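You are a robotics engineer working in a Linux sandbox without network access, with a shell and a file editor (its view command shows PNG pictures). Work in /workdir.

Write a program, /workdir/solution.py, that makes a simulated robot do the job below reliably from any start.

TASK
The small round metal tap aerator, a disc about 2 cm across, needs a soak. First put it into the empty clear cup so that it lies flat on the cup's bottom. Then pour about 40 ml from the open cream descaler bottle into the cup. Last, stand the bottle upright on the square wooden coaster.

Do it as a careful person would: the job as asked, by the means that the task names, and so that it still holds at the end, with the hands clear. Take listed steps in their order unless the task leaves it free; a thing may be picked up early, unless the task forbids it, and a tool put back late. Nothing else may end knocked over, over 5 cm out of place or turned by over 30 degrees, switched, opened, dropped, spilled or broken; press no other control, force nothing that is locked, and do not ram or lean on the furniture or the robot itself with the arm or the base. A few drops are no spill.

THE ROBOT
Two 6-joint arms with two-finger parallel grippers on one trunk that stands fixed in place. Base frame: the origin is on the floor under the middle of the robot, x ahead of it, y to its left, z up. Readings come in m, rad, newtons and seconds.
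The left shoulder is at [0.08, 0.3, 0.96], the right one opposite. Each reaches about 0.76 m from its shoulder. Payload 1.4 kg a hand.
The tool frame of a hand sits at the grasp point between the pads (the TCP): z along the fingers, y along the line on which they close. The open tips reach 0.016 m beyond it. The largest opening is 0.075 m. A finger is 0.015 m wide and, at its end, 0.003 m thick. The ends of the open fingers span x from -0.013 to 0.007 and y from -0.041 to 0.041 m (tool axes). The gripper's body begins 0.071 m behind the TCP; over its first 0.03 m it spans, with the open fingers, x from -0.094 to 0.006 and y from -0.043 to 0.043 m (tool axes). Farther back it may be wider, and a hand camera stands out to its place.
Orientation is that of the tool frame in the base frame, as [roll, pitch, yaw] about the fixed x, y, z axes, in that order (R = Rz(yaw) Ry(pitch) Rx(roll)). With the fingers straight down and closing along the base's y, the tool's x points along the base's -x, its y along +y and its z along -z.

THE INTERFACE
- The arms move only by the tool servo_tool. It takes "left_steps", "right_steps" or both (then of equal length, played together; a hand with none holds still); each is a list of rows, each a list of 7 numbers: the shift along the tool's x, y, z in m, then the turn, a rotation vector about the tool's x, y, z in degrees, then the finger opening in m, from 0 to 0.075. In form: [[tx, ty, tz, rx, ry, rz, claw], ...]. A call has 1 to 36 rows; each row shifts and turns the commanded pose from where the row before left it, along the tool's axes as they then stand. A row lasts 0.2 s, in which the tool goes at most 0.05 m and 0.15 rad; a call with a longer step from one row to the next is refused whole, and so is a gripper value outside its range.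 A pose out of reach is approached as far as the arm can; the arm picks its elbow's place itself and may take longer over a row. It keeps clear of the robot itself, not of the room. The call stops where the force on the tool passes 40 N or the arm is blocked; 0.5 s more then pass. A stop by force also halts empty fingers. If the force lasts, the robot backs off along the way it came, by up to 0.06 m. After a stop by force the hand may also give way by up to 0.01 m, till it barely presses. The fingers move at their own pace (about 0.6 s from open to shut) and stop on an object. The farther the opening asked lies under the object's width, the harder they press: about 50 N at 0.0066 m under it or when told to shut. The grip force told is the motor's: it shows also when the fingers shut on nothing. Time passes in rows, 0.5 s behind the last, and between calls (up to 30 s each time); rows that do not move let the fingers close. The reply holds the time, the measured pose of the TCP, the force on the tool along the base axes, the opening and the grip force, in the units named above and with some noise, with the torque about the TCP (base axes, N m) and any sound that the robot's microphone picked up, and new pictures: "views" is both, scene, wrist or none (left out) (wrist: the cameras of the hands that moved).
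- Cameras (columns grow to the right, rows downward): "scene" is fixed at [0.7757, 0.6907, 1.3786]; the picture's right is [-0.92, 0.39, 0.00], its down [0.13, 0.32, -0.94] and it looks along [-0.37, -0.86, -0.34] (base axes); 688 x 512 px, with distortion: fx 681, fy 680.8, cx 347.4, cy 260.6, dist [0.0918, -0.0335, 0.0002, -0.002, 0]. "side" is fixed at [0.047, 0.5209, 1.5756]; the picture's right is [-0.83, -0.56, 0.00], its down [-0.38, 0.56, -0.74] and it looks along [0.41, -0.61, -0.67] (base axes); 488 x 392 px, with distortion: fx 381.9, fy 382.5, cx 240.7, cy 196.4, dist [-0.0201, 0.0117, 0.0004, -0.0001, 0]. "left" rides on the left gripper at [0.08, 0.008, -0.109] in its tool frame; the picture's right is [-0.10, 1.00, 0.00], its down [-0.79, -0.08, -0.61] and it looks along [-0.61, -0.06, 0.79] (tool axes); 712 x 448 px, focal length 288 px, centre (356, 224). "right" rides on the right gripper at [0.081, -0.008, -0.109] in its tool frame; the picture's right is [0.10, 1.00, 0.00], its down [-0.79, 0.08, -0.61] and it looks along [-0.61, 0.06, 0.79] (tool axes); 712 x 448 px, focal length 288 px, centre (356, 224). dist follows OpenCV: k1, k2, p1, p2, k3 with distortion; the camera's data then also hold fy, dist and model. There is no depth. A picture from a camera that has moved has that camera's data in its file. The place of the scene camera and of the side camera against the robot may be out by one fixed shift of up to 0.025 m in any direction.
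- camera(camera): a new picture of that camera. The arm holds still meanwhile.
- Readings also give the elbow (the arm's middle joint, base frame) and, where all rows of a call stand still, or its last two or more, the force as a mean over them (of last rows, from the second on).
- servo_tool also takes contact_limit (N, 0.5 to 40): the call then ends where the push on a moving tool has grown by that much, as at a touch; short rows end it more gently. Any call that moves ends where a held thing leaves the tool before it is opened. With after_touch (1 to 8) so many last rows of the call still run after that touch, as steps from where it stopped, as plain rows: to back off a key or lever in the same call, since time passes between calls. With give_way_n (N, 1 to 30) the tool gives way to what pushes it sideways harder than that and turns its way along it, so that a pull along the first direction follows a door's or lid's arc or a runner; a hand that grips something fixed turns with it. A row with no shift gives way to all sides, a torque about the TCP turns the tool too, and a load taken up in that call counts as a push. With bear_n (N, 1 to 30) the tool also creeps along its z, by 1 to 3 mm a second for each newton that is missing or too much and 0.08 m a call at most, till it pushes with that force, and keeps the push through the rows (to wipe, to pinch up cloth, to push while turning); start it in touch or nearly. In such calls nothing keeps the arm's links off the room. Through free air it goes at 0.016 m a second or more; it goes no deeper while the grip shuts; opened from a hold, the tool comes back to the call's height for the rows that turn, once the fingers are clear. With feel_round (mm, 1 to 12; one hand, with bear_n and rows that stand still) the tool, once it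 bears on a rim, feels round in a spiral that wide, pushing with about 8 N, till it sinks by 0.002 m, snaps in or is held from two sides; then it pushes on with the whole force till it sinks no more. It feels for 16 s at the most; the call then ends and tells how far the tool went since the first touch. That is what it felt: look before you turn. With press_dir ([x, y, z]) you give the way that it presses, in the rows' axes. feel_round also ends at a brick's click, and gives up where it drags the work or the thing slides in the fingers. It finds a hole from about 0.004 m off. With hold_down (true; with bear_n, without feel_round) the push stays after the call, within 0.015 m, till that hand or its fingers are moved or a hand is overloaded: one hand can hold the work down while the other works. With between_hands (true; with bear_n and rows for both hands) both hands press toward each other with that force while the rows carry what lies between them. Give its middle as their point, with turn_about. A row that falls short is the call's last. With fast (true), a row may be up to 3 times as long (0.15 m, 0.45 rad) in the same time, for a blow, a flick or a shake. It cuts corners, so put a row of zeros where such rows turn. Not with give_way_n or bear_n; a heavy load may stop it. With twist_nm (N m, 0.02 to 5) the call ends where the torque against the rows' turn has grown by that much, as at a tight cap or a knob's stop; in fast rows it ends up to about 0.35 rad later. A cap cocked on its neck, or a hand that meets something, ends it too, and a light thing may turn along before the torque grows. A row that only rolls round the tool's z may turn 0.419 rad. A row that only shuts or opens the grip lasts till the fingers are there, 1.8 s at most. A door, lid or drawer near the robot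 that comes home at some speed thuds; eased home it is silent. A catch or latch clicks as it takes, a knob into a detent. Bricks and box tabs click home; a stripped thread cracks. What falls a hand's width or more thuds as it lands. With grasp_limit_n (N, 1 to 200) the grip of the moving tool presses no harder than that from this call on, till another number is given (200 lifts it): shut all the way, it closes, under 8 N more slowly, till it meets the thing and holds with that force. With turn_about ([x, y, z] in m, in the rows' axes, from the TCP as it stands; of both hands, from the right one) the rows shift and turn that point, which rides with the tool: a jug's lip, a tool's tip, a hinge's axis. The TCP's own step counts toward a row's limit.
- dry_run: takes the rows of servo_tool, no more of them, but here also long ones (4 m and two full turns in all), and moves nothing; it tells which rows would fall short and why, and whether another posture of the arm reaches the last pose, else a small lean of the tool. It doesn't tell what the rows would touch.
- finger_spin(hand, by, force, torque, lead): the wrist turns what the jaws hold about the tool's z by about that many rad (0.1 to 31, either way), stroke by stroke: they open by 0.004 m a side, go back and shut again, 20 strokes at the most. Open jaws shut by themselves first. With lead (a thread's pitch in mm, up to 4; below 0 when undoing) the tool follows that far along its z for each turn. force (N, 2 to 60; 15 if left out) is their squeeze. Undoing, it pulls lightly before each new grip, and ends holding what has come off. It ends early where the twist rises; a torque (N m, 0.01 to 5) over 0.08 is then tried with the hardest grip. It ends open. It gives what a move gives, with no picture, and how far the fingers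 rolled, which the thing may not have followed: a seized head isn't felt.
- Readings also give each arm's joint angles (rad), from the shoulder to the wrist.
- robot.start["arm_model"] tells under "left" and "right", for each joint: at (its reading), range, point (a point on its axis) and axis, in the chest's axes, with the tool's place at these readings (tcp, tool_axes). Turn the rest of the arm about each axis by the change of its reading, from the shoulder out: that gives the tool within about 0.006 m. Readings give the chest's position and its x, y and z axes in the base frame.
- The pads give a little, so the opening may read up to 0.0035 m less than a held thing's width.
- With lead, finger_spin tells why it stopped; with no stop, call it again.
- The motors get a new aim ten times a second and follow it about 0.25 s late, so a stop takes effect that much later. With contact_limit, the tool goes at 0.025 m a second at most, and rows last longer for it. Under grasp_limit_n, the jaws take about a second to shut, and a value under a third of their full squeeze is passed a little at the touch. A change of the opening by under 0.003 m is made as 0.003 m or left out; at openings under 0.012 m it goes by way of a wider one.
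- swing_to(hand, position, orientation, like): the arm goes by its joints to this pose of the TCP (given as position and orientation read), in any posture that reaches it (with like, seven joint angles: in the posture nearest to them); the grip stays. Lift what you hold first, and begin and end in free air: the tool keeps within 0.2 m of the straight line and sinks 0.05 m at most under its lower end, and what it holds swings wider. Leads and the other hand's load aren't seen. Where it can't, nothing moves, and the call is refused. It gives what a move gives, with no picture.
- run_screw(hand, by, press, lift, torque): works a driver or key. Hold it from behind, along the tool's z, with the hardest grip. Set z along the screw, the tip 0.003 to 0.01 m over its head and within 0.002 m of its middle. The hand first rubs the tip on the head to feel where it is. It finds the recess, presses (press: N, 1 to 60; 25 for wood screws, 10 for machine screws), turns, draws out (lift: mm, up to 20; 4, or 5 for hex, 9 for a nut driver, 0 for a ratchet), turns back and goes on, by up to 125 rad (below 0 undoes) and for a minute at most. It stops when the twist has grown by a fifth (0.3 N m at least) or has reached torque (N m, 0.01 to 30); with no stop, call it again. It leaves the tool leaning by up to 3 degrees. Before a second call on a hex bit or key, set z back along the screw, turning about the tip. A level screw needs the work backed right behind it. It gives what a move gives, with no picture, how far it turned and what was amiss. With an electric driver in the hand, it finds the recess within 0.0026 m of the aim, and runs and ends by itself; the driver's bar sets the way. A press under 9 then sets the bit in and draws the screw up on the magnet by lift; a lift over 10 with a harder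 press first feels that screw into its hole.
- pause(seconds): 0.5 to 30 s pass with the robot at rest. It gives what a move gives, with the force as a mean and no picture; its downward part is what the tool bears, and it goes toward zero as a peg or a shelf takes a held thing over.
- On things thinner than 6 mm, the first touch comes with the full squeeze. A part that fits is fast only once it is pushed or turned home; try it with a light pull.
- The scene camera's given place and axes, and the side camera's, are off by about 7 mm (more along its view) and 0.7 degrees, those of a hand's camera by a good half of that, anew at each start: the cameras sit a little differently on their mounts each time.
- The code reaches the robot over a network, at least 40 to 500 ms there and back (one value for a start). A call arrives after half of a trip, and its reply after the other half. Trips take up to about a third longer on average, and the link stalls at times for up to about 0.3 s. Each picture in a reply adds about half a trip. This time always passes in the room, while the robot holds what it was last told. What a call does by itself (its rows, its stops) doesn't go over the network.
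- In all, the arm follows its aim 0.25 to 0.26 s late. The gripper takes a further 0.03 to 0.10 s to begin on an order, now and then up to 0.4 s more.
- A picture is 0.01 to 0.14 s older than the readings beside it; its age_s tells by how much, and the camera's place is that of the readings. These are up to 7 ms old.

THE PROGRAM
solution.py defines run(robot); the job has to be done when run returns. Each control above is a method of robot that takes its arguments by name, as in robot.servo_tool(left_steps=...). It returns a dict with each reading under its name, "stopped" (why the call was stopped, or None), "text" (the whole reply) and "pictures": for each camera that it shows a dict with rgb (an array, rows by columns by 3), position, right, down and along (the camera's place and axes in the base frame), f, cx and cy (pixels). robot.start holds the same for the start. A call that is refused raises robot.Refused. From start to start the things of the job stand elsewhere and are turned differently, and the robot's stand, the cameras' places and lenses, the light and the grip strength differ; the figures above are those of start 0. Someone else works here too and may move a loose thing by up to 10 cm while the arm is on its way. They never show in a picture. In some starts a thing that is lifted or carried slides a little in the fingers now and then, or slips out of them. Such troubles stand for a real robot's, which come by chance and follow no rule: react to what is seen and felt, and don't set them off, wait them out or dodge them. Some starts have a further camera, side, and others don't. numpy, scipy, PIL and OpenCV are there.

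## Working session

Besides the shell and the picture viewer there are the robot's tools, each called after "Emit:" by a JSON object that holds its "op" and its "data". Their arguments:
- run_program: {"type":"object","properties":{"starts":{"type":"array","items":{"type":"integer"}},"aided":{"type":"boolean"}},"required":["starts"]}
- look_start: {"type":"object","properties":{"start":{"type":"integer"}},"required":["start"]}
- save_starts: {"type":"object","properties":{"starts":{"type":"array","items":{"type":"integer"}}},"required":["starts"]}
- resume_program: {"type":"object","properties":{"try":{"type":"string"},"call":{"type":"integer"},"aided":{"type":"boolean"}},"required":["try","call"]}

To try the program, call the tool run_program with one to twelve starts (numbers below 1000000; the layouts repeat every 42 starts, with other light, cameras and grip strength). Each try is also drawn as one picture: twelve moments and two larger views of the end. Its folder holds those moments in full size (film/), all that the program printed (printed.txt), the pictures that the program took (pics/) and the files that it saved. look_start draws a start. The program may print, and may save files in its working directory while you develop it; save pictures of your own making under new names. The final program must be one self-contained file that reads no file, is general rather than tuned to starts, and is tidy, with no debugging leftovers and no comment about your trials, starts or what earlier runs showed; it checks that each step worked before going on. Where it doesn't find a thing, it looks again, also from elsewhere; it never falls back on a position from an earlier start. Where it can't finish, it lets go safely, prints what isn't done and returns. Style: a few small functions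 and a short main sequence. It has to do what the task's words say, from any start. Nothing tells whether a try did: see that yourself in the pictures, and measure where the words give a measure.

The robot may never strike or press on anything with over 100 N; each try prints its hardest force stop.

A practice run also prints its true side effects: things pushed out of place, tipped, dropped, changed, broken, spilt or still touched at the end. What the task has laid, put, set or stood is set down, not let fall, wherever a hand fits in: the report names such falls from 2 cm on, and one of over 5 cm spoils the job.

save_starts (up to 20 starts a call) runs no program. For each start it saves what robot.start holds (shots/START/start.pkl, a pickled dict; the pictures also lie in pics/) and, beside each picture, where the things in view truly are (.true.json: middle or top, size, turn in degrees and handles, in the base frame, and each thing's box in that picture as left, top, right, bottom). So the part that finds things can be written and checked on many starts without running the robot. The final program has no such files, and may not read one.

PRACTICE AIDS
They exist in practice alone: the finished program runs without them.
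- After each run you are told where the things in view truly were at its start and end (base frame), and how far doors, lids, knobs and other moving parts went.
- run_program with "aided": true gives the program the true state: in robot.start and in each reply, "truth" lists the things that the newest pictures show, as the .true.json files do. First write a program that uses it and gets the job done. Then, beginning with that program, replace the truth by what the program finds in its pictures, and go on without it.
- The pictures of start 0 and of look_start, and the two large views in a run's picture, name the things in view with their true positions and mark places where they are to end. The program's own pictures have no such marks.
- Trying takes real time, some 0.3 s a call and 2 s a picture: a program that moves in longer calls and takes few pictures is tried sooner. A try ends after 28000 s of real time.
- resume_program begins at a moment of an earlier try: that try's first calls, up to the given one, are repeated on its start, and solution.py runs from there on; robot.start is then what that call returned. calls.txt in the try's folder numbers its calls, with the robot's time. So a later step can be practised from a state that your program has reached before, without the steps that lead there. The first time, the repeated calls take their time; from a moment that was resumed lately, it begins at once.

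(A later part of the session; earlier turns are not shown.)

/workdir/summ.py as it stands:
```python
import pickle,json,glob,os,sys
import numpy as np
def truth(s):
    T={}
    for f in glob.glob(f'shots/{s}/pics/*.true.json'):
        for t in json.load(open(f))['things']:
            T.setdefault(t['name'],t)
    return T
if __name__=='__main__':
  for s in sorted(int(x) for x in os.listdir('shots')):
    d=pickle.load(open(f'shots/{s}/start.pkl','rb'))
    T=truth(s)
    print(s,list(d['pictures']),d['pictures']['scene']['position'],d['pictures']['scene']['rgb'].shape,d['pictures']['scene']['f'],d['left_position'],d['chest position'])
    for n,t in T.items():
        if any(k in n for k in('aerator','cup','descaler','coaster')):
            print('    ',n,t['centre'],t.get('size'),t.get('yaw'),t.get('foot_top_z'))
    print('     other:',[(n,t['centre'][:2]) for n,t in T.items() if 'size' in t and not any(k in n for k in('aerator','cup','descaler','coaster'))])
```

```bash
cd /workdir; cat src/f_job.py src/z_dbg.py
```

```text
# ---------------------------------------------------------------- handling things

WIDE = (0.04, 0.04, 0.03)  # how far a thing may seem to be from where another camera placed it
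# Where the left hand looks from, and where it waits: x, y, z, and yaw, tilt and roll in degrees.
LOOKOUTS = {'aslant': (0.331, 0.244, 1.158, -23.7, 33.5, -15), 'steep': (0.406, 0.103, 1.232, 10.4, 49.7, 161),
            'near': (0.3, 0.2, 1.08, -5, 22, 0), 'far': (0.44, 0.16, 1.1, -20, 30, 0),
            'aside': (0.3, 0.33, 1.14, -20, 43, 0)}


class Job:
    """What is known of the bench, and how far the work has come."""

    def __init__(self, robot):
        self.robot = robot
        self.arms = {side: Arm(robot, side) for side in (1, -1)}
        self.places = {}
        self.delivered = False  # whether the aerator is thought to be in the cup
        self.level = CUP_FLOOR
        self.alarms = 0

    def free_arms(self):
        return [arm for arm in self.arms.values() if not arm.holding]

    def other_arm(self, arm):
        other = self.arms[-arm.side]
        return as_posts(*bulk(other.pose, other.side, OPEN, other.load()))

    def posts(self, arm, *without):
        return np.vstack([obstacles(self.places, *without), self.other_arm(arm)])

    def fixed_views(self):
        return [View(self.robot.camera(camera=name)['pictures'][name]) for name in ('scene', 'side')
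                if name in self.robot.start['pictures']]


def lookout(side, kind):
    """A pose high over the bench's edge from which the hand's camera sees the bench."""
    x, y, z, yaw, tilt, roll = LOOKOUTS[kind]
    return pose([x, y * side, z], aim(rad(yaw * side), rad(tilt)) @ about(UP, rad(roll * side)))


def get_ready(job):
    """Raise the hands that hang in front of the bench, drawing them back first."""
    for arm in job.arms.values():
        (_, y, z), R = arm.pose[:3, 3], arm.pose[:3, :3]
        arm.follow([pose([0.25, y, z], R), pose([0.25, y, max(z, 0.98)], R), lookout(arm.side, 'aside')])


def survey(job):
    """Place the things with the fixed cameras and the empty hands' ones, from more places while one is missing."""
    views = []
    for arm in job.free_arms():
        shots = []
        for kind in ('steep', 'aslant'):
            arm.swing_to(lookout(arm.side, kind))
            shots.append((arm.look(), arm.pose))
        arm.follow([lookout(arm.side, 'aside')])
        arm.camera_offset = arm.camera_offset + camera_offset(shots)[0]
        views += [view for view, _ in shots]
    views += job.fixed_views()
    sought = sorted({*LOOKS, 'pad'} - {arm.holding for arm in job.arms.values()} - {'aerator' * job.delivered})
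    found, needed = find_things(views, sought), set(sought) & set(CLEAR)
    for kind, arm in product(('near', 'far'), job.free_arms()):
        if needed - set(found):
            arm.travel(lookout(arm.side, kind), np.vstack([obstacles(found), job.other_arm(arm)]))
            views.append(arm.look())
            arm.follow([lookout(arm.side, 'aside')])
            found = find_things(views, sought)
    found = {**find_things(views, sorted(needed - set(found) - set(job.places)), SURE / 2), **found}
    job.places.update({name: foot for name, foot in found.items()
                       if name not in job.places or distance(foot, job.places[name]) > 0.03})
    for name in needed - set(job.places):
        raise Setback(f'the {name} is not to be seen')
    job.places.setdefault('edge', np.array([front_edge(views, min(p[0] for p in job.places.values())), 0, BENCH]))


def glance(job, arm):
    """Make sure, with the cameras that are not on this hand, that nothing tall has been moved meanwhile."""
    if job.alarms < 2:
        views = job.fixed_views() + [other.look() for other in job.free_arms() if other is not arm]
        for name, foot in find_things(views, sorted({'cup', 'bottle', 'sprayer'} & set(job.places))).items():
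            if 0.05 < distance(foot, job.places[name]) < 0.14:
                job.places[name], job.alarms = foot, job.alarms + 1
                raise Setback(f'the {name} has been moved')


def sight(job, arm, name, foot=None, reach=WIDE):
    """The pose of a thing near foot as this hand's camera shows it; raises Setback if it isn't there."""
    foot = job.places[name] + DROOP * UP if foot is None else foot
    seen, clearness = fit(arm.look(past_load=True), name, pose(foot, np.eye(3)), reach)
    if clearness < CLEAR[name]:
        raise Setback(f'the {name} is not where it was')
    job.places[name] = np.r_[seen[:2, 3], job.places[name][2]]
    return seen


def go_home(job, arm):
    """Take the hand out of the way; what it holds is kept upright."""
    if arm.holding:
        arm.travel(pose([0.36, 0.26 * arm.side, 1.0], np.eye(3)) @ np.linalg.inv(arm.grip), job.posts(arm))
    else:
        arm.travel(lookout(arm.side, 'aside'), job.posts(arm))
        arm.set_fingers(OPEN)


def withdraw(job):
    """Break off whatever the hands were doing, and clear the view of the bench."""
    for arm in sorted(job.arms.values(), key=lambda arm: not arm.holding):
        if arm.holding:
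            axis = (arm.pose @ arm.grip)[:3, 2]
            upright = turn(np.cross(axis, UP) / np.sinc(np.arccos(axis[2]) / np.pi)) @ arm.pose[:3, :3]
            arm.follow([pose(arm.pose[:3, 3] + 0.04 * UP, upright)], 0.01, 0.08)
        elif arm.pose[2, 3] < BENCH + 0.15:
            narrow, arm.bias[2] = arm.width < 0.03, DROOP  # narrow fingers may be in the cup
            arm.set_fingers(arm.width + 0.005 if narrow else OPEN)
            arm.follow([moved(arm.pose, 0.06 * UP) if narrow else backed_off(arm.pose)], 0.01)
    for arm in sorted(job.arms.values(), key=lambda arm: bool(arm.holding)):
        go_home(job, arm)


def take(job, name, hold, plan):
    """Home in on a thing with the hand's camera, grip it and lift it."""
    arm, foot = job.arms[plan.side], job.places[name]
    T = moved(plan.take, -foot)
    way = np.arctan2(T[1, 2], T[0, 2])
    first = backed_off(T) if name == 'aerator' else pose(0.11 * UP - 0.08 * heading(way), aim(way, rad(48)))
    arm.set_fingers(hold.opening)
    arm.travel(arm.within_reach(moved(first, foot), 0.495), job.posts(arm))
    glance(job, arm)
    foot = sight(job, arm, name)[:3, 3]
    if name != 'aerator':
        arm.follow([backed_off(moved(T, foot))])
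    arm.settle(backed_off(moved(T, foot), 0.03 if name == 'aerator' else 0.05))
    seen = sight(job, arm, name, foot, 0.012)
    if name == 'aerator':
        arm.touch_down(moved(T, seen[:3, 3]))
        seen = sight(job, arm, name, seen[:3, 3], 0.008)
    else:
        arm.settle(moved(T, seen[:3, 3]), 0.004, 0.01)
    arm.set_fingers(0, grasp_limit_n=hold.squeeze)
    if not hold.widths[0] < arm.width < hold.widths[1]:
        raise Setback(f'the fingers missed the {name}')
    arm.holding, arm.grip = name, np.linalg.inv(arm.pose) @ seen if name == 'cup' else grip_on(seen, arm.pose)
    arm.grip[1, 3], foot = 0, job.places.pop(name)
    if name == 'cup':
        job.places.setdefault('home', foot)
    arm.settle(moved(arm.pose, 0.03 * UP - 0.015 * heading(bearing(arm.side, foot))), 0.008, 0.008)


def check_grip(arm):
    """See how the bottle now sits in the fingers."""
    seen, clearness = fit(arm.look(), 'bottle', arm.pose @ arm.grip, (0.012, 0.005, 0.02))
    if clearness < CLEAR['bottle']:
        raise Setback('the bottle has shifted in the fingers')
    arm.grip = grip_on(seen, arm.pose)


def let_go(arm, opening):
    arm.holding = None
    arm.set_fingers(opening)


def set_down(job, arm, goal, *without):
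    """Carry the held thing to goal, lower it until it stands, let go and back off."""
    name = arm.holding
    arm.travel(moved(plan_setting(job.places, arm.side, name, arm.grip, goal, *without).put, 0.04 * UP),
               job.posts(arm, name, *without))
    glance(job, arm)
    if name == 'bottle':
        check_grip(arm)
    arm.touch_down(moved(plan_setting(job.places, arm.side, name, arm.grip, goal, *without).put, DROOP * UP))
    foot = (arm.pose @ arm.grip)[:3, 3]
    job.places[name] = np.r_[foot[:2], goal[2]]
    let_go(arm, min(arm.width + 0.025, OPEN))
    arm.bias[2] = DROOP
    arm.follow([backed_off(arm.pose)], 0.015)
    sight(job, arm, name, foot, 0.02)
    go_home(job, arm)


def empty_hands(job, stage):
    """Stand any held thing on a free spot that suits both its hand and the stage that comes next."""
    def trouble(spot):
        setting = plan_setting(job.places, arm.side, arm.holding, arm.grip, spot).risk
        return setting ** 3 + min(stage({**job.places, arm.holding: spot}).risk, 1.5) ** 3 if setting < 1 else 9 + setting

    for arm in job.arms.values():
        if arm.holding:
            set_down(job, arm, min(free_spots(job.places, arm.holding), key=trouble))


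def prepare(job, names, *stages):
    """The plan for the first of these stages, after moving aside or nearer those named things that make it hard."""
    empty_hands(job, stages[0])
    for _ in range(4):
        relay = plan_relay(job.places, names, stages) if stages[0](job.places).risk > 0.85 else None
        if relay is None:
            break
        name, spot, carry = relay
        take(job, name, RELAY[name], carry)
        set_down(job, job.arms[carry.side], spot)
    plan = stages[0](job.places)
    if plan.risk > 1.3:
        raise Setback('there is no clear way to do it')
    return plan


def take_bottle(job, stage, can_go_on):
    """The arm that holds the bottle for this stage: the one that has it, if it can go on, or else the best one."""
    for arm in job.arms.values():
        if arm.holding == 'bottle' and can_go_on(arm):
            return arm
    plan = prepare(job, ['bottle'], stage)
    take(job, 'bottle', BODY, plan)
    return job.arms[plan.side]


# ---------------------------------------------------------------- the aerator

def reach_in(job, arm, R, point, height):
    """Bring a point of the tool, with these axes, to this height over the cup's foot; gives the cup's pose."""
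    T, back = pose(-R @ point, R), -heading(np.arctan2(R[1, 2], R[0, 2]))
    arm.travel(moved(T, job.places['cup'] + 0.09 * UP + 0.03 * back), job.posts(arm))
    cup = sight(job, arm, 'cup')
    arm.settle(moved(T, cup[:3, 3] + height * UP + 0.006 * back))
    return sight(job, arm, 'cup', cup[:3, 3], 0.012)


def insert_aerator(job):
    """Pinch the aerator, lower it as deep into the cup as the hand fits, and let go."""
    job.delivered = False
    plan = prepare(job, RELAY, plan_insertion, plan_return, plan_pouring)
    arm, R = job.arms[plan.side], plan.put[:3, :3]
    take(job, 'aerator', PINCH, plan)
    job.delivered, middle = True, (arm.grip @ [0, 0, 0.006, 1])[:3]
    cup = reach_in(job, arm, R, middle, 0.075)
    ahead, deepest = heading(np.arctan2(R[1, 2], R[0, 2])), np.interp(np.arccos(-R[2, 2]), rad([23, 34]), [0.037, 0.044])
    for height, far in ((0.058, 0.004), (deepest, 0.007)):
        arm.settle(pose((cup @ [0, 0, height, 1])[:3] + far * ahead - R @ middle, R), 0.0025, 0.006)
    let_go(arm, arm.width + 0.005)
    arm.set_fingers(0)
    arm.bias[2] = max(arm.bias[2], DROOP)
    arm.follow([moved(arm.pose, 0.055 * UP)], 0.007)


def lies_flat(job):
    """Look through the cup's wall: whether the aerator lies flat in it or stands on its edge."""
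    plan = min((plan_watch(job.places, arm.side, 'cup', job.other_arm(arm)) for arm in job.free_arms()),
               key=lambda plan: plan.risk + (job.arms[plan.side].width > 0.03) * 0.2)
    arm = job.arms[plan.side]
    if job.arms[-arm.side].width < 0.03:
        go_home(job, job.arms[-arm.side])
    arm.set_fingers(0)
    arm.travel(plan.put, job.posts(arm))
    seen, clearness = aerator_in(arm.look(), sight(job, arm, 'cup'))
    go_home(job, arm)
    job.places.pop('aerator', None)
    job.delivered = bool(clearness > CLEAR['aerator'])
    if not job.delivered:
        raise Setback('the aerator is not seen in the cup')
    return seen[2, 2] > 0.7


def topple_aerator(job):
    """Set the shut fingers on the standing aerator and draw it over toward the middle of the cup."""
    plan = prepare(job, RELAY, plan_insertion, plan_return)
    arm, R, tip = job.arms[plan.side], plan.put[:3, :3], np.array([0.004, 0, 0.016])
    arm.set_fingers(0)
    cup = reach_in(job, arm, R, tip, 0.062)
    seen = aerator_in(arm.look(), cup)[0]
    if seen[2, 2] < 0.7:
        middle = (seen @ [0, 0, 0.006, 1])[:3]
        inward = seen[:3, 2] * np.sign(seen[:3, 2] @ (cup[:3, 3] - middle))
        top = pose(middle + 0.0107 * cup[:3, 2] + 0.002 * inward - R @ tip, R)
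        arm.settle(moved(top, 0.018 * UP), 0.0025, 0.006)
        arm.touch_down(top)
        start = arm.pose
        for far in np.arange(0.01, 0.04, 0.005):
            if (arm.pose - start)[:3, 3] @ inward < 0.012:
                arm.follow([moved(start, far * inward)], 0.005)
    arm.bias[2] = DROOP
    arm.follow([moved(arm.pose, 0.012 * UP), pose(cup[:3, 3] + 0.085 * UP - R @ tip, R)], 0.006)


def put_aerator_in_cup(job):
    """The cup is fetched nearer for this where the hand could not reach into it steeply, and is then put back."""
    empty_hands(job, plan_insertion)
    for _ in range(10):
        if 'aerator' in job.places and distance(job.places['aerator'], job.places['cup']) > 0.03:
            insert_aerator(job)
        elif not lies_flat(job):
            topple_aerator(job)
        elif cup_is_away(job.places):
            plan = prepare(job, ['bottle'], plan_return, plan_pouring)
            goal = return_spot(job.places)
            take(job, 'cup', RIM, plan)
            set_down(job, job.arms[plan.side], goal)
        else:
            job.places.pop('home', None)
            return
    raise Setback('the aerator will not lie flat')


# ---------------------------------------------------------------- the descaler

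def lip_error(view, bottle, cup, seen):
    """How far the mouth is from where the pouring hand takes it to be; view shows that hand's cup at seen."""
    guess = moved(bottle @ pose(0.118 * UP, np.eye(3)), (seen @ [0, 0, 0.06, 1])[:3] - 0.06 * UP - cup)
    mouth, clearness = fit(view, 'mouth', guess, 0.03)
    ray, error = guess[:3, 3] - view.eye, (mouth - guess)[:3, 3]
    return (error - ray * (error @ ray) / (ray @ ray)).clip(-0.015, 0.015) * (clearness > 1.5)


def dose(job, arm, watcher, gauge, tipped):
    """Tip the bottle bit by bit while the other hand's camera reads the level in the cup."""
    tip = 60
    while millilitres(job.level) < DOSE - 4:
        start = job.level
        while millilitres(job.level) < DOSE - 3:
            clock = arm.clock
            arm.follow([tipped(tip)], swing=0.03)
            arm.bias += 0.3 * (tipped(tip) - arm.pose)[:3, 3]
            job.level = gauge.level(watcher.look())
            tip += min(arm.clock - clock, 1.5) * (0.3 if job.level > start else 1 if tip > 66 else 2)
            if tip > 100:
                raise Setback('the bottle is empty')
        arm.follow([tipped(tip - 12)], swing=0.07, still=8)
        job.level, tip = gauge.level(watcher.look()), tip - 4
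    arm.follow([tipped(55)], swing=0.06)


def pour_descaler(job):
    if millilitres(job.level) >= DOSE - 4:
        return
    arm = take_bottle(job, plan_pouring, lambda arm: pours(job.places, arm.side, arm.grip)[0].risk < 0.85)
    check_grip(arm)
    pour, watch = plan_watched_pour(job.places, arm.side, arm.grip)
    cup, watcher = job.places['cup'] + DROOP * UP, job.arms[watch.side]

    def tipped(tip):
        return pour_poses(cup, arm.grip, pour.yaw, pour.swing, np.array(tip))

    arm.travel(tipped(0), job.posts(arm))
    arm.follow([tipped(15)], 0.01, 0.06)
    arm.settle(tipped(30), 0.006, 0.01)
    check_grip(arm)
    cup = (sight(job, arm, 'cup') @ [0, 0, 0.06, 1])[:3] - 0.06 * UP
    arm.follow([tipped(42)], 0.01, 0.06)
    arm.settle(tipped(55), 0.004, 0.01)
    watcher.set_fingers(0)
    watcher.travel(watch.put, job.posts(watcher))
    job.robot.pause(seconds=2)
    seen, view = sight(job, watcher, 'cup'), watcher.look()
    cup = cup - lip_error(view, arm.pose @ arm.grip, cup, seen)
    arm.settle(tipped(55), 0.004, 0.01)
    dose(job, arm, watcher, Gauge(view, seen, job.level), tipped)
    go_home(job, watcher)
    arm.follow([tipped(tip) for tip in (42, 30, 15, 0)], 0.01, 0.06)


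def stand_bottle_on_coaster(job):
    def top():
        return job.places['coaster'] + 0.012 * UP

    arm = take_bottle(job, plan_standing,
                      lambda arm: plan_setting(job.places, arm.side, 'bottle', arm.grip, top(), 'coaster').risk < 0.9)
    arm.travel(plan_watch(job.places, arm.side, 'coaster', job.other_arm(arm), arm.load()).put, job.posts(arm))
    sight(job, arm, 'coaster')
    set_down(job, arm, top(), 'coaster')


def run(robot):
    job = Job(robot)
    steps = [put_aerator_in_cup, pour_descaler, stand_bottle_on_coaster]
    for attempt in range(8):
        try:
            withdraw(job) if attempt else get_ready(job)
            survey(job)
            while steps:
                steps[0](job)
                steps.pop(0)
            return
        except (Setback, robot.Refused) as setback:
            print('Starting over from here:', setback)
    print('Not done:', ', '.join(step.__name__.replace('_', ' ') for step in steps))


# ================= development only: logging =================
import pickle, traceback
np.set_printoptions(suppress=True, precision=4, linewidth=200)
KEY={'aerator':'tap aerator','cup':'dosing cup','bottle':'descaler bottle','coaster':'split wooden coaster','pad':'paint pad','sprayer':'pressure sprayer','cap':'descaler cap'}
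LOG=[];TRUTH={};STATE={'n':0,'t':0};_OUT=open('out.txt','w')
def say(*a): _OUT.write('%3d %5.1f '%(STATE['n'],STATE['t'])+' '.join(map(str,a))+'\n');_OUT.flush()
def mm(v): return (np.asarray(v)*1e3).round(1)
class Spy:
    def __init__(s,r): s.r=r;s.start=r.start;s.Refused=r.Refused;s.note(r.start)
    def note(s,r):
        STATE['t']=r.get('t',STATE['t'])
        for t in r.get('truth',[]):
            for k,n in KEY.items():
                if t['name']==n:
                    if k in TRUTH and 'JOB' in globals() and k not in [a.holding for a in JOB.arms.values()] and np.linalg.norm(np.subtract(t['centre'],TRUTH[k]['centre']))>.004: say('MOVED',k,TRUTH[k]['centre'],t['centre'],t.get('tilt'))
                    TRUTH[k]=t
        for l in r.get('text','').split('\n'):
            if any(w in l for w in('sound','reach','stopped','heard')): say('TEXT',l[:200])
    def __getattr__(s,name):
        def call(**k):
            STATE['n']+=1;r=getattr(s.r,name)(**k);s.note(r);return r
        return call
def tfoot(k):
    t=TRUTH.get(k);return None if t is None else np.r_[t['centre'][:2],t['foot_top_z'][0]]
_vi=View.__init__
def vi(s,p):
    _vi(s,p);s.pic=p;s.truth=dict(TRUTH);s.n=STATE['n']
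View.__init__=vi
def pack(v): return dict(pic=v.pic,eye=v.eye,free=cv2.imencode('.png',(v.free*255).astype(np.uint8))[1],truth=v.truth,n=v.n)
_fit=fit
def fit(view,name,guess,reach):
    T,c=_fit(view,name,guess,reach);LOG.append(dict(kind='fit',view=pack(view),name=name,guess=guess,reach=reach,T=T,c=c,arms={s:a.pose for s,a in JOB.arms.items()}))
    f=tfoot(name);say('fit#%d'%(len(LOG)-1),name,'%.2f'%c,'moved',mm((T-guess)[:3,3]),'lean',np.degrees(T[:2,2]).round(1),'' if f is None else 'vs truth %s tilt %s'%(mm(T[:3,3]-f),TRUTH[name]['tilt']))
    return T,c
_level=Gauge.level
def level(s,view):
    l=_level(s,view);LOG.append(dict(kind='level',view=pack(view),level=l));b=TRUTH.get('bottle',{})
    say('level#%d %.1f mm %.1f ml'%(len(LOG)-1,l*1e3,millilitres(l)),b.get('tilt'),b.get('centre'));return l
Gauge.level=level
def wrap(obj,name,fmt):
    f=getattr(obj,name) if obj else globals()[name]
    def g(*a,**k):
        n=STATE['n'];r=f(*a,**k);say(name,'(%d calls)'%(STATE['n']-n),fmt(r,*a,**k));return r
    setattr(obj,name,g) if obj else globals().__setitem__(name,g)
def yt(T): return None if T is None else '%s %d/%d'%(T[:3,3].round(3),np.degrees(np.arctan2(T[1,2],T[0,2])),np.degrees(np.arccos(-T[2,2])))
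wrap(Arm,'settle',lambda r,s,T,*a:'%s err %s bias %s'%(s.name,mm((s.pose-T)[:3,3]),mm(s.bias)))
wrap(Arm,'touch_down',lambda r,s,T:'%s err %s bias %s'%(s.name,mm((s.pose-T)[:3,3]),mm(s.bias)))
wrap(Arm,'travel',lambda r,s,T,p:'%s to %s err %s'%(s.name,yt(T),mm((s.pose-T)[:3,3])))
wrap(Arm,'set_fingers',lambda r,s,o,**k:'%s %.3f -> %.4f'%(s.name,o,s.width))
wrap(None,'prepare',lambda p,*a:'risk %.2f side %d take %s put %s'%(p.risk,p.side,yt(p.take),yt(p.put)))
wrap(None,'front_edge',lambda r,*a:round(r,3))
wrap(None,'lip_error',lambda r,*a:mm(r))
wrap(None,'aerator_in',lambda r,*a:'%.2f upright %.2f true tilt %s'%(r[1],r[0][2,2],TRUTH.get('aerator',{}).get('tilt')))
wrap(None,'let_go',lambda r,a,*b:{k:(t['centre'],t['tilt'],t['yaw']) for k,t in TRUTH.items() if k in('aerator','cup','bottle')})
wrap(None,'plan_relay',lambda r,*a:r and (r[0],r[1],r[2].risk,r[2].side))
wrap(None,'plan_watched_pour',lambda r,*a:'%.2f yaw %d swing %d watch %.2f %s'%(r[0].risk,np.degrees(r[0].yaw),np.degrees(r[0].swing),r[1].risk,yt(r[1].put)))
wrap(None,'take',lambda r,j,n,h,p:'%s grip %s'%(n,mm(j.arms[p.side].grip[:3,3])))
wrap(None,'check_grip',lambda r,a:'grip %s %s'%(mm(a.grip[:3,3]),np.degrees(np.arctan2(a.grip[1:3,2],-a.grip[0,2])).round(1)))
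wrap(None,'camera_offset',lambda r,*a:(mm(r[0]),round(r[1],2)))
_find=globals().get('find_things')
def find_things(views,names,*a):
    if not names: return {}
    kind='survey' if 'coaster' in names or a else 'glance'
    LOG.append(dict(kind=kind,views=[pack(v) for v in views],truth=dict(TRUTH)))
    P=_find(views,names,*a);LOG[-1]['places']=dict(P);say(kind+'#%d'%(len(LOG)-1),{k:tuple(map(float,(p[:2].round(3) if k not in TRUTH else mm((p-tfoot(k))[:2])))) for k,p in P.items()},'missing',set(names)-set(P));return P
_ji=Job.__init__
def ji(s,r):
    global JOB;_ji(s,r);JOB=s
Job.__init__=ji
_pr=print
def print(*a): say('PRINT',*a);_pr(*a)
_run=run
def run(robot):
    try: _run(Spy(robot))
    except Exception: say(traceback.format_exc());_pr(traceback.format_exc().split('\n')[-2])
    finally: pickle.dump(LOG,open('log.pkl','wb'))
```

```bash
cd /workdir; cat t45.py; echo ------; cat t47.py; echo ------; cat t44.py; echo -----; cat t39.py; echo ----; cat lib.py; echo ----; cat ed.py so.sh; nproc; free -g
```

```text
from t44 import *
def cuesof(T,V):
    g=Gauge(V[0],T,CUP_FLOOR);H=g.heights
    eye=(V[0].eye-T[:3,3])@T[:3,:3];arc=np.arctan2(eye[1],eye[0])+np.linspace(-1.25,1.25,40);z=H[:,None,None]
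    rings,outward=inner_radius(z)*heading(np.r_[arc,arc+np.pi])+z*UP,np.repeat([-UP,UP],40,0)
    offs=np.array([-.003,-.002,-.001,0,.001,.002,.003]);P=[carried(T,rings+o*outward) for o in offs]
    return H,np.array([[sample(cv2.GaussianBlur(v.light,(0,0),.6),v.project(p)) for p in P] for v in V])  # frame, offset, level, point, rgb
if __name__=='__main__':
  D={}
  for run in sys.argv[1:]:
    T,V,lv=frames(run);H,S=cuesof(T,V);D[run]=dict(T=T,H=H,S=S.astype(np.float16),lv=lv,tilt=[v.truth['bottle']['tilt'] for v in V],dist=np.linalg.norm(V[0].eye-T[:3,3]))
  pickle.dump(D,open('/tmp/pours.pkl','wb'))
------
from lib import *
D=pickle.load(open('/tmp/pours.pkl','rb'));ims=[]
for run,d in D.items():
    S=d['S'].astype(np.float32);G=S[...,1]-S[...,0];Y=S.mean(-1);H=d['H']
    C=np.stack([(G[:,2]+G[:,3]-G[:,5]-G[:,6])/2,(Y[:,1]+Y[:,5])/2-Y[:,3]],-1)
    row=[];o=run
    for wb,wl in((.5,0),(.8,0),(.8,.4),(.9,.6)):
        early=[C[0]];belief=100*(.004-H);lv=[];EE=[]
        for c in C[1:]:
            x=np.tanh((c-early[0])/[.02,.1]);e=wb*x[:,40:,0].mean(1)+(1-wb)*x[:,:40,0].mean(1)+wl*x[...,1].mean(1)
            e[:8]=np.r_[.22+wl*.1,e[1:8].clip(max=.26+wl*.1)];rise=H[:,None]-H
            belief=e+(.6*belief-(rise/np.where(rise>0,.016,.003))**2).max(1)
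            if belief.argmax()==0: early=early[-2:]+[c]
            lv.append(H[belief.argmax()]);EE.append(e)
        E=np.array(EE)[-20:];im=cv2.resize(cv2.applyColorMap(np.uint8(np.clip(E.T[::-1]*250,0,255)),cv2.COLORMAP_INFERNO),(120,246),interpolation=0)
        for i,l in enumerate(lv[-20:]): cv2.circle(im,(i*6+3,int(246-((l-.004)/.0005+.5)*3)),1,(0,255,0),-1)
        im[:,-2:]=255;row.append(im);o+=' | dry %.2f first %d final %.1f'%(np.max(EE[:max(np.argmax(np.array(lv)>.004)-1,1)],0)[1:].max(),len(lv)-np.argmax(np.array(lv)>.004),lv[-1]*1e3)
    print(o);ims.append(cv2.putText(np.hstack(row),'%s %.2f'%(run,d['dist']),(3,14),0,.5,(255,255,255),1))
mont(ims,'view/a.jpg',3)
------
from lib import *
def frames(run):
    L=load(run);lv=[i for i,e in enumerate(L) if e['kind']=='level'];e=[e for e in L[:lv[0]] if e.get('name')=='cup'][-1];v0=unpack(e['view'])
    return fit(v0,'cup',e['T'],.025)[0] if run<'019' else e['T'],[v0]+[unpack(L[i]['view']) for i in lv],[0]+[L[i]['level'] for i in lv]
if __name__=='__main__':
  ims=[]
  for run in sys.argv[2:]:
    T,V,lv=frames(run);d=drawn(V[0],'cup',T[None])[0];box=[np.array([d.min(0),d.max(0)])]
    for i in [0]+list(range(len(V)-int(sys.argv[1]),len(V))):
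        v=V[i];ring=v.project(carried(T,inner_radius(lv[i])*heading(np.linspace(0,6.28,10))+lv[i]*UP))
        ims.append(cv2.putText(crop(v,[ring,box[0]],size=260,pad=.12)[::-1,::-1].copy(),'%d: %.1f'%(i,lv[i]*1e3),(3,14),0,.5,(255,0,0),2))
  mont(ims,'view/a.jpg',6)
-----
from lib import *
for d in sorted(sum((glob.glob('runs/%s*'%a) for a in sys.argv[1:]),[])):
  if not os.path.exists(d+'/log.pkl'): continue
  L=pickle.load(open(d+'/log.pkl','rb'));lv=[e for e in L if e.get('kind')=='level']
  if not lv: continue
  o=[l for l in open(d+'/out.txt') if 'plan_watched' in l][-1].split();yaw,sw=int(o[o.index('yaw')+1]),int(o[o.index('swing')+1]);way=heading(rad(yaw+sw));out=[]
  for e in lv[::max(len(lv)//6,1)]+lv[-2:-1]:
    t=e['view']['truth'];b=t['bottle'];a=rad(b['tilt']);lip=np.array(b['centre'])+.065*(np.sin(a)*way+np.cos(a)*UP)+.017*(np.cos(a)*way-np.sin(a)*UP)-t['cup']['centre']
    out.append('%d:(%d,%d,%d)'%(b['tilt'],lip@way*1e3,lip@np.cross(UP,way)*1e3,lip[2]*1e3+30))
  print(d[5:],'cup',t['cup']['centre'][:2],yaw,sw,' '.join(out),'%.0f ml'%millilitres(lv[-1]['level']))
----
exec(''.join(open(f'/workdir/src/{n}.py').read() for n in('a_geo','b_plan','c_vis','e_find')))
import pickle,sys,time,glob,os
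from mont import mont
np.set_printoptions(suppress=True,precision=4,linewidth=200)
KEY={'aerator':'tap aerator','cup':'dosing cup','bottle':'descaler bottle','coaster':'split wooden coaster','pad':'paint pad','sprayer':'pressure sprayer','cap':'descaler cap'}
def TT(r,h): return pose(np.array(r[h+'_position']),Rotation.from_euler('xyz',r[h+'_orientation']).as_matrix())
def rgb(v): return np.clip(np.exp(v.light)-20+.5,0,255).astype(np.uint8)[...,::-1].copy()
def crop(v,lines,size=300,pad=.35,cols=((0,255,0),(255,0,0),(0,0,255)),text=''):
    uv=np.concatenate(lines);lo,hi=uv.min(0),uv.max(0);c=(lo+hi)/2;w=max((hi-lo).max()*(1+2*pad),30);s=size/w
    M=np.float32([[s,0,size/2-s*c[0]],[0,s,size/2-s*c[1]]]);im=cv2.warpAffine(rgb(v),M,(size,size),flags=cv2.INTER_CUBIC)
    for l,col in zip(lines,list(cols)*9):
        for p in l@M[:,:2].T+M[:,2]: cv2.circle(im,(int(p[0]*16),int(p[1]*16)),14,col,-1,cv2.LINE_AA,4)
    cv2.putText(im,text,(3,14),0,.45,(0,0,0),3);cv2.putText(im,text,(3,14),0,.45,(255,255,255),1);return im
def unpack(p):
    v=View(p['pic']);v.eye=p['eye'];v.free=(cv2.imdecode(p['free'],0)/255).astype(np.float32);v.truth=p['truth'];return v
def load(run): return pickle.load(open(glob.glob('/workdir/runs/%s/log.pkl'%(run.replace('s','_start') if 's' in run else run+'*'))[0],'rb'))
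----
def sub(f,a,b):
    f='/workdir/src/'+f;s=open(f).read();assert s.count(a)==1,(f,a,s.count(a));open(f,'w').write(s.replace(a,b))
def span(f,a,b,new):
    f='/workdir/src/'+f;s=open(f).read();i=s.index(a);j=s.index(b,i+1) if b else len(s);open(f,'w').write(s[:i]+new+s[j:])
#!/bin/bash
# short view of a run's log
grep -v -e "level#" -e set_fingers -e " settle" runs/$1*/out.txt | sed -E 's/np.float64\(([0-9.]{4})[0-9]*\)/\1/g; s/\(([0-9]+) calls\) //; s/ +/ /g; s/\.0([],)])/\1/g; s/missing set\(\)//' | awk '/MOVED/{if(m==$4)next; m=$4; print; next}{m="";print}' | cut -c1-${2:-170}
2
               total        used        free      shared  buff/cache   available
Mem:               3           0           2           0           1           3
Swap:              0           0           0
```

```bash
cd /workdir; ./so.sh 044_start9 170 | tail -120
```

```text
 7 12.2 camera_offset (array([ 2.4, 2.7, -0.5]), 2.59)
 12 17.2 camera_offset (array([ 4.1, -0.2, 2.7]), 3.13)
 14 17.2 survey#0 {'pad': (-5, -11), 'pad end': (0.575, 0.263), 'coaster': (-10, 3), 'cap': (0.83, -0.025), 'sprayer': (-25, 13), 'aerator': (-8, 4), 'cup': (-11, 7), 'bo
 14 17.2 front_edge 0.487
 14 17.2 plan_relay ('cup', array([0.542, 0.03 , 0.9 ]), 0.53, 1)
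 16 51.6 travel left to [0.604 0.046 1.01 ] -19/48 err [-1.3 -1.3 10.4]
 19 51.6 glance#1 {'cup': (4, 2), 'sprayer': (-25, 3)} missing {'bottle'}
 20 51.6 fit#2 cup 1.82 moved [ 6.9 0.6 -12.7] lean [ 0.8 -1.4] vs truth [-4.1 7.6 -6.7] tilt 0
 25 59.0 fit#3 cup 1.63 moved [5.7 1. 0.2] lean [-2.6 0.6] vs truth [ 1.6 8.6 -6.5] tilt 0
 30 70.7 take cup grip [49.1 0. 23.7]
 31 75.7 travel left to [0.542 0.03 0.995] -19/63 err [-1.3 1.7 -7.4]
 34 75.7 glance#4 {'bottle': (7, 19), 'sprayer': (-10, -22)} 
 49 92.2 touch_down left err [ 3. -2. -13.7] bias [ 1.2 -1.5 -10.3]
 50 94.3 let_go {'aerator': ([0.568, 0.106, 0.906], 0, -177), 'cup': ([0.547, 0.021, 0.93], 0, 18), 'bottle': ([0.773, -0.154, 0.965], 0, -12)}
 52 96.1 fit#5 cup 1.53 moved [ 3.8 -1.6 -3.4] lean [ 0.8 -1. ] vs truth [ 2.7 4.9 -11. ] tilt 0
 53 100.0 travel left to [0.3 0.33 1.14] -20/43 err [-0.3 0.7 5. ]
 54 101.6 prepare risk 0.57 side 1 take [0.556 0.116 0.919] -58/32 put [0.55 0.026 0.952] -29/32
 56 108.4 travel left to [0.537 0.148 0.978] -58/32 err [-0.8 3.5 7.6]
 59 108.4 glance#6 {'bottle': (7, 19), 'sprayer': (-10, -22)} missing {'cup'}
 60 108.4 fit#7 aerator 3.00 moved [ 3.2 0.3 -4.3] lean [1.6 0.6] vs truth [-4.8 4.3 1.7] tilt 0
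 64 113.6 fit#8 aerator 3.01 moved [ 1.9 1.3 -0.9] lean [2.3 0.5] vs truth [-2.9 5.6 0.8] tilt 0
 74 123.8 touch_down left err [ 0.1 -0.3 -5.1] bias [ 0.1 -0.1 -15.2]
 75 123.8 fit#9 aerator 2.47 moved [ 2.4 0.7 -1.4] lean [1.6 1. ] vs truth [-0.5 6.3 -0.5] tilt 0
 78 129.5 take aerator grip [ 3.6 0. 15.1]
 79 133.9 travel left to [0.519 0.043 0.999] -29/32 err [-1.2 0. 8.6]
 80 133.9 fit#10 cup 1.36 moved [-4.7 0.7 -8.7] lean [-0.4 -0.2] vs truth [-2. 5.7 -2.7] tilt 0
 83 137.6 fit#11 cup 1.38 moved [0.6 0.4 0.9] lean [1.8 1.4] vs truth [-1.4 6. -1.8] tilt 0
 91 151.4 MOVED aerator [0.553, 0.015, 0.949] [0.553, 0.015, 0.91] 0
 91 151.4 let_go {'aerator': ([0.553, 0.015, 0.91], 0, -149), 'cup': ([0.543, 0.02, 0.93], 0, 20), 'bottle': ([0.773, -0.154, 0.965], 0, -12)}
 95 167.2 travel left to [0.452 0.058 0.983] -80/48 err [-2.6 -1. 5.9]
 97 167.2 fit#12 cup 1.72 moved [-2.2 -4.4 -7.5] lean [0.3 0.7] vs truth [ 0.4 2.6 -1.5] tilt 0
 97 167.2 fit#13 aerator 3.01 moved [ 7.8 -3.1 0.9] lean [0.8 1.1] vs truth [-1.8 4.5 -0.7] tilt 0
 97 167.2 fit#14 aerator 0.56 moved [3.9 1.4 0.5] lean [34.6 45.7] vs truth [-9.7 4.9 9.6] tilt 0
 97 167.2 fit#15 aerator 1.05 moved [ 4.2 3. -1.6] lean [16.1 55. ] vs truth [-6.7 4.9 7.6] tilt 0
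 97 167.2 fit#16 aerator 1.20 moved [ 5.4 0.2 -0.4] lean [-15.9 55. ] vs truth [-2.3 2.3 8.8] tilt 0
 97 167.2 fit#17 aerator 1.29 moved [ 4.8 1.5 -0.6] lean [-39.6 41. ] vs truth [-0.4 5.2 8.6] tilt 0
 97 167.2 fit#18 aerator 1.12 moved [ 4.5 1.4 -2.2] lean [-55.7 11.9] vs truth [0.9 7.8 6.9] tilt 0
 97 167.2 fit#19 aerator 0.86 moved [ 0.3 5.2 -1. ] lean [-55.2 -15. ] vs truth [-3.5 14.7 8.1] tilt 0
 97 167.2 aerator_in 3.01 upright 1.00 true tilt 0
 98 171.5 travel left to [0.3 0.33 1.14] -20/43 err [-0.5 0. 6.2]
 99 173.5 prepare risk 0.40 side 1 take [0.542 0.024 0.956] -26/66 put None
101 178.5 travel left to [0.472 0.058 1.01 ] -26/48 err [-4.6 2.1 4. ]
104 178.5 glance#20 {'bottle': (-18, 19), 'sprayer': (-10, -22)} missing {'cup'}
105 178.5 fit#21 cup 1.41 moved [ -3.2 2.5 -13.8] lean [ 1.6 -1.8] vs truth [-2.8 5.1 -7.8] tilt 0
109 183.8 fit#22 cup 1.36 moved [ 5.2 1.2 -0.8] lean [-1.2 -1.7] vs truth [ 2.4 6.2 -8.7] tilt 0
112 189.9 MOVED aerator [0.552, 0.013, 0.91] [0.54, 0.02, 0.927] 2
113 190.7 take cup grip [56.6 0. 23.8]
114 196.2 MOVED aerator [0.538, 0.021, 0.937] [0.698, 0.007, 0.963] 2
114 196.2 travel left to [0.697 0.021 1.001] -26/65 err [-2.4 0.9 6.7]
117 196.2 glance#23 {'sprayer': (-10, -22)} missing {'bottle'}
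118 199.8 MOVED aerator [0.698, 0.007, 0.963] [0.697, 0.008, 0.933] 1
132 221.8 touch_down left err [ 3.7 -1.4 -12.3] bias [ 3.1 -0.6 -11.7]
133 223.5 let_go {'aerator': ([0.704, 0.005, 0.91], 0, -153), 'cup': ([0.694, 0.01, 0.93], 0, 15), 'bottle': ([0.773, -0.154, 0.965], 0, -12)}
135 226.1 fit#24 cup 1.90 moved [-4.1 0.9 -0.5] lean [-0.1 -0.1] vs truth [ 1.2 8.7 -6.9] tilt 0
136 230.6 travel left to [0.3 0.33 1.14] -20/43 err [ 0.9 -2.1 1.7]
139 243.0 travel left to [0.563 0.033 0.996] -58/48 err [0.6 5. 8.9]
141 243.0 fit#25 cup 1.76 moved [ -2.7 -9.5 -10.4] lean [1.2 2.2] vs truth [-1.5 -0.8 -4.4] tilt 0
141 243.0 fit#26 aerator 3.14 moved [ 6.6 -2.5 1. ] lean [0.2 0.9] vs truth [-4.8 1.9 -3.4] tilt 0
141 243.0 fit#27 aerator 0.87 moved [-1.8 5.2 -0.9] lean [16.3 54.9] vs truth [-15.4 4.4 5.4] tilt 0
141 243.0 fit#28 aerator 1.26 moved [ 2.2 0.4 -1.9] lean [-5.7 56.8] vs truth [-8.3 -0.8 4.4] tilt 0
141 243.0 fit#29 aerator 1.46 moved [ 2. 0.5 -0.5] lean [-37. 43.6] vs truth [-5.6 0.5 5.8] tilt 0
141 243.0 fit#30 aerator 1.34 moved [ 1.5 1.3 -0.2] lean [-52. 23.8] vs truth [-4.2 3.7 6.1] tilt 0
141 243.0 fit#31 aerator 1.44 moved [ 1.7 0.6 -2.2] lean [-55.8 -10.4] vs truth [-3.5 6.1 4.1] tilt 0
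141 243.0 fit#32 aerator 0.82 moved [-3.8 3.1 -0.6] lean [-48.9 -29.8] vs truth [-10.2 11.5 5.7] tilt 0
141 243.0 aerator_in 3.14 upright 1.00 true tilt 0
142 248.7 travel left to [0.3 0.33 1.14] -20/43 err [0.3 2. 2.4]
143 250.8 prepare risk 0.82 side -1 take [ 0.758 -0.136 0.984] 20/78 put None
145 257.9 travel right to [ 0.646 -0.172 1.01 ] 20/48 err [-0.4 -2. 10.6]
148 257.9 glance#33 {'cup': (-19, -5), 'bottle': (-13, 19)} missing {'sprayer'}
149 257.9 fit#34 bottle 2.00 moved [ 7.1 -16.5 2.9] lean [4.2 0.3] vs truth [-5.9 2.5 8.9] tilt 0
153 265.2 fit#35 bottle 2.58 moved [ 6.1 -2.9 -1.8] lean [-3.2 -0.5] vs truth [ 0.2 -0.4 7.1] tilt 0
159 277.7 take bottle grip [86.7 0. 20. ]
160 277.7 fit#36 bottle 3.11 moved [1.4 0.1 0.9] lean [-0.3 0. ] vs truth [-2. -2.1 10.2] tilt 2
160 277.7 check_grip grip [85.5 -0.3 21.1] [ 0.2 -15.1]
160 277.7 plan_watched_pour 0.89 yaw 33 swing 70 watch 0.37 [0.605 0.208 1.025] -24/48
161 285.2 travel right to [ 0.716 -0.079 1.034] 33/74 err [-0.4 -2.4 2.9]
164 289.6 fit#37 bottle 3.25 moved [ 0.1 0.2 -0.4] lean [-4.3 27.7] vs truth [ 4.2 -32.4 23.7] tilt 30
164 289.6 check_grip grip [85.7 -0. 21.4] [ 0.2 -15.4]
165 289.6 fit#38 cup 1.72 moved [ 1. -1.6 4.9] lean [-1.9 -1.2] vs truth [-0.5 -2.4 10.9] tilt 0
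173 309.9 travel left to [0.605 0.208 1.025] -24/48 err [-4.8 2.7 6.3]
175 312.4 fit#39 cup 1.63 moved [-12.3 6.3 -11.4] lean [ 1.8 -0.1] vs truth [-12.8 3.9 -5.4] tilt 0
176 312.4 fit#40 mouth 1.45 moved [ 0.5 -7.7 5.2] lean [-6.1 45. ] 
176 312.4 lip_error [-0. -0. 0.]
229 365.9 travel left to [0.3 0.33 1.14] -20/43 err [0. 1. 3.]
233 382.6 travel right to [0.468 0. 1.022] 0/42 err [40.8 11.5 14.4]
234 382.6 fit#65 coaster 3.27 moved [16.1 1.2 -7.4] lean [-0.1 -0.6] vs truth [ 6.1 4.2 -1.4] tilt 0
235 392.0 travel right to [ 0.558 -0.123 1.04 ] 19/74 err [46.8 19.1 8.4]
238 392.0 glance#66 {'cup': (-19, -5)} missing {'sprayer'}
239 392.0 fit#67 bottle 1.63 moved [ 2.5 -1.3 -4.1] lean [2.8 0.8] vs truth [-4.4 -6. 15.5] tilt 7
239 392.0 check_grip grip [89. -2.1 24.5] [ 0.2 -15. ]
244 399.2 touch_down right err [13.9 6.2 7.1] bias [14.9 6.3 10.5]
245 401.0 MOVED bottle [0.57, -0.115, 0.98] [0.579, -0.111, 0.977] 0
245 401.0 let_go {'aerator': ([0.704, 0.005, 0.91], 0, -153), 'cup': ([0.694, 0.01, 0.93], 0, 15), 'bottle': ([0.579, -0.111, 0.977], 0, -20)}
247 402.4 fit#68 bottle 2.37 moved [13. 9.8 -5.7] lean [-2.3 -0.8] vs truth [0.7 2.2 7.5] tilt 0
248 406.1 travel right to [ 0.3 -0.33 1.14] 20/43 err [-0.3 -1.1 5.9]
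```

```bash
cd /workdir; grep -E "level#|settle" runs/044_start9/out.txt | sed -n '14,60p' | cut -c1-150; python3 t39.py 019 044 014; ls runs | tail -30; cat runs/044_start9/calls.txt | sed -n '176,232p' | cut -c1-120 | head -30
```

```text
159 277.7 settle (4 calls) right err [-1.4  0.3  1.2] bias [ 3.4  1.6 19.7]
163 289.6 settle (1 calls) right err [-0.5 -0.5  3.6] bias [ 3.4  1.6 19.7]
171 300.4 settle (5 calls) right err [-8.6 -3.1  0.1] bias [22.9  6.4 34.8]
179 317.6 settle (3 calls) right err [-2.9 -1.   1.6] bias [34.8 10.5 16.8]
181 319.6 level#41 4.0 mm 0.0 ml 61 [0.709, -0.073, 0.968]
183 321.5 level#42 4.0 mm 0.0 ml 63 [0.708, -0.072, 0.985]
185 323.3 level#43 4.0 mm 0.0 ml 66 [0.706, -0.072, 0.991]
187 325.2 level#44 4.0 mm 0.0 ml 69 [0.707, -0.072, 0.986]
189 326.9 level#45 4.0 mm 0.0 ml 71 [0.707, -0.073, 0.982]
191 328.6 level#46 4.0 mm 0.0 ml 72 [0.707, -0.073, 0.998]
193 330.2 level#47 4.0 mm 0.0 ml 74 [0.708, -0.074, 1.005]
195 331.9 level#48 4.0 mm 0.0 ml 75 [0.708, -0.072, 1.002]
197 333.6 level#49 5.5 mm 2.7 ml 77 [0.71, -0.072, 0.994]
199 335.3 level#50 5.5 mm 2.7 ml 77 [0.709, -0.072, 0.988]
201 336.9 level#51 8.5 mm 8.2 ml 78 [0.709, -0.072, 0.995]
203 338.6 level#52 9.5 mm 10.0 ml 78 [0.709, -0.072, 0.995]
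205 340.3 level#53 15.0 mm 20.4 ml 79 [0.708, -0.073, 0.988]
207 342.0 level#54 15.0 mm 20.4 ml 79 [0.708, -0.072, 1.003]
209 343.6 level#55 15.5 mm 21.4 ml 80 [0.708, -0.072, 0.995]
211 345.3 level#56 16.5 mm 23.3 ml 80 [0.707, -0.072, 1.012]
213 347.0 level#57 19.0 mm 28.2 ml 80 [0.708, -0.072, 1.009]
215 348.7 level#58 21.0 mm 32.2 ml 81 [0.709, -0.071, 0.995]
217 350.3 level#59 22.5 mm 35.2 ml 82 [0.71, -0.071, 0.994]
219 352.0 level#60 23.0 mm 36.2 ml 81 [0.709, -0.072, 1.014]
221 353.7 level#61 19.0 mm 28.2 ml 82 [0.71, -0.071, 1.008]
223 355.4 level#62 20.0 mm 30.2 ml 83 [0.71, -0.071, 1.003]
225 357.0 level#63 31.5 mm 53.9 ml 83 [0.711, -0.071, 1.003]
227 359.9 level#64 32.0 mm 55.0 ml 73 [0.707, -0.065, 0.986]
014_start4 cup [0.464, 0.113] 45 -59 53:(-22,-3,108) 63:(-22,-4,103) 69:(-21,-4,100) 74:(-23,-5,97) 79:(-23,-5,99) 82:(-22,-4,99) 83:(-21,-4,102) 84:(-21,-5,100) 40 ml
014_start5 cup [0.491, 0.092] 79 59 53:(-2,-11,104) 63:(-1,-13,98) 68:(-1,-14,94) 73:(-2,-14,92) 79:(-2,-15,91) 81:(-1,-14,90) 83:(-2,-15,90) 83:(-2,-15,90) 50 ml
019_start0 cup [0.608, 0.038] 31 70 62:(-10,-2,101) 72:(-10,-2,99) 77:(-10,-2,94) 82:(-11,-2,91) 83:(-10,-3,93) 85:(-10,-3,93) 86:(-11,-4,93) 44 ml
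019_start10 cup [0.601, -0.025] 56 59 61:(-9,-4,108) 71:(-12,-6,97) 75:(-13,-7,93) 80:(-14,-7,92) 83:(-13,-7,94) 85:(-14,-8,92) 86:(-13,-7,93) 86:(-13,-7,93) 38 ml
019_start11 cup [0.452, -0.021] -84 -59 56:(-22,-5,103) 66:(-21,-1,99) 72:(-21,0,97) 78:(-21,0,95) 83:(-20,0,95) 84:(-21,0,96) 86:(-21,0,95) 86:(-21,0,95) 48 ml
019_start7 cup [0.508, -0.061] 5 -50 60:(-10,-4,99) 71:(-11,-3,93) 76:(-13,-2,92) 82:(-13,-2,88) 84:(-12,-2,88) 86:(-11,-3,87) 87:(-12,-3,89) 88:(-11,-3,89) 48 ml
019_start9 cup [0.711, 0.003] 33 70 59:(-23,22,103) 68:(-23,20,106) 73:(-21,18,87) 77:(-22,17,97) 80:(-21,15,91) 81:(-20,15,99) 83:(-21,14,87) 83:(-21,14,87) 38 ml
044_start9 cup [0.694, 0.01] 33 70 61:(-19,4,84) 71:(-16,6,87) 77:(-16,2,92) 79:(-16,5,83) 80:(-16,4,103) 82:(-15,2,100) 83:(-16,1,94) 55 ml
019_start9
020_start12
021_start12
022_start12
023_start12
024_start2
025_start2
026_start2
027_start12
028_start0
029_start5
030_start11
031_start12
032_start12
033_start12
034_start12
035_start12
036_start12
037_start5
038_start5
039_start5
040_start5
041_start5
042_start5
043_start0
043_start19
043_start6
043_start9
044_start0
044_start9
176 312.7 s camera
177 314.5 s servo_tool
178 316.0 s servo_tool
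179 317.6 s servo_tool
180 319.6 s servo_tool
181 319.6 s camera
182 321.5 s servo_tool
183 321.5 s camera
184 323.3 s servo_tool
185 323.4 s camera
186 325.2 s servo_tool
187 325.3 s camera
188 326.9 s servo_tool
189 326.9 s camera
190 328.6 s servo_tool
191 328.6 s camera
192 330.2 s servo_tool
193 330.3 s camera
194 331.9 s servo_tool
195 332.0 s camera
196 333.6 s servo_tool
197 333.6 s camera
198 335.3 s servo_tool
199 335.3 s camera
200 336.9 s servo_tool
201 337.0 s camera
202 338.6 s servo_tool
203 338.7 s camera
204 340.3 s servo_tool
205 340.3 s camera
```

```bash
cd /workdir; cat t8.py; cat t41.py | head -30; ls shots | wc -l; ls /tmp/*.txt /tmp/*.log 2>/dev/null
```

```text
import sys,time
exec(open('src/a_geo.py').read()+open('src/b_plan.py').read())
from summ import truth
KEY={'aerator':'tap aerator','cup':'dosing cup','bottle':'descaler bottle','coaster':'split wooden coaster','pad':'paint pad','sprayer':'pressure sprayer'}
def world(s):
    T=truth(s);W={k:np.r_[T[n]['centre'][:2],.9] for k,n in KEY.items() if n in T};W['cap']=W['pad']+[.27,-.24,0] if 'descaler cap' not in T else np.r_[T['descaler cap']['centre'][:2],.9];W['pad end']=W['pad']+[0,.018,0];W['pad']=W['pad']-[0,.018,0];W['edge']=np.array([([t['handles'][0][0]+.012 for k,t in T.items() if 'tool drawer' in k]+[min(p[0] for p in W.values())-.05])[0]+float(__import__('os').environ.get('DE',0)),0,.9]);return W
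def yt(T): return '%d/%d'%(np.degrees(np.arctan2(T[1,2],T[0,2])),np.degrees(np.arccos(-T[2,2])))
def prep(W,names,*stages):
    o=''
    for k in range(4):
        p=stages[0](W)
        if p.risk<.85: break
        r=plan_relay(W,names,stages)
        if r is None: break
        if r[0]=='cup': W.setdefault('home',W['cup'])
        o+=' [%.2f: %s %s %d mm %.2f]'%(p.risk,r[0],'LR'[r[2].side<0],distance(r[1],W[r[0]])*1e3,r[2].risk);W[r[0]]=r[1]
    p=stages[0](W);return p,o+' %s %s %.2f %s'%(stages[0].__name__[5:8].upper(),'LR'[p.side<0],p.risk,yt(p.take))
def play(W):
    p,o=prep(W,RELAY,plan_insertion,plan_return,plan_pouring);o+=' '+yt(p.put);W.pop('aerator')
    if cup_is_away(W):
        p,t=prep(W,['bottle'],plan_return,plan_pouring);W['cup']=return_spot(W);o+=t+' %d'%(distance(W['cup'],W['home'])*1e3)
    W.pop('home',0)
    p,t=prep(W,['bottle'],plan_pouring);o+=t
    g=grip_on(pose(W.pop('bottle'),np.eye(3)),p.take);q,w=plan_watched_pour(W,p.side,g);o+=' pour %.2f span %.3f'%(q.risk,posture(q.poses,p.side)[1].max())
    o+=' watch %.2f %.2f'%(w.risk,np.linalg.norm((w.put@[.08,0,-.109,1])[:2]-W['cup'][:2]))
    o+=' coa %.2f'%plan_setting(W,p.side,'bottle',g,W['coaster']+.012*UP,'coaster').risk
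    return o
if __name__=='__main__':
  for s in (map(int,sys.argv[1:]) if sys.argv[1:] else range(32)):
    t0=time.time();print('%2d'%s+play(world(s)),'%.0fs'%(time.time()-t0),flush=True)
from t8 import *
from mont import mont
ims=[]
for s in map(int,sys.argv[1:]):
    W=world(s);im=np.full((330,480,3),255,np.uint8);px=lambda p:(int((.45-p[1])*480),int((.95-p[0])*480))
    for sd in(1,-1): cv2.circle(im,px(shoulder(sd)),int(.56*480),(200,200,200),1)
    cv2.line(im,px([.33,.5]),px([.33,-.6]),(0,0,0))
    for p in free_spots(W,'cup'): cv2.circle(im,px(p),1,(0,160,0),-1)
    for k,p in W.items(): cv2.circle(im,px(p),int(ROOM[k][0][0]*480),{'cup':(255,0,0),'bottle':(0,0,255),'aerator':(0,0,0)}.get(k,(120,120,120)),2 if k!='aerator' else -1)
    cv2.putText(im,str(s),(4,20),0,.6,(0,0,0),2);ims.append(im)
mont(ims,'view/a.jpg',3)
32
/tmp/a.txt
/tmp/b.txt
```

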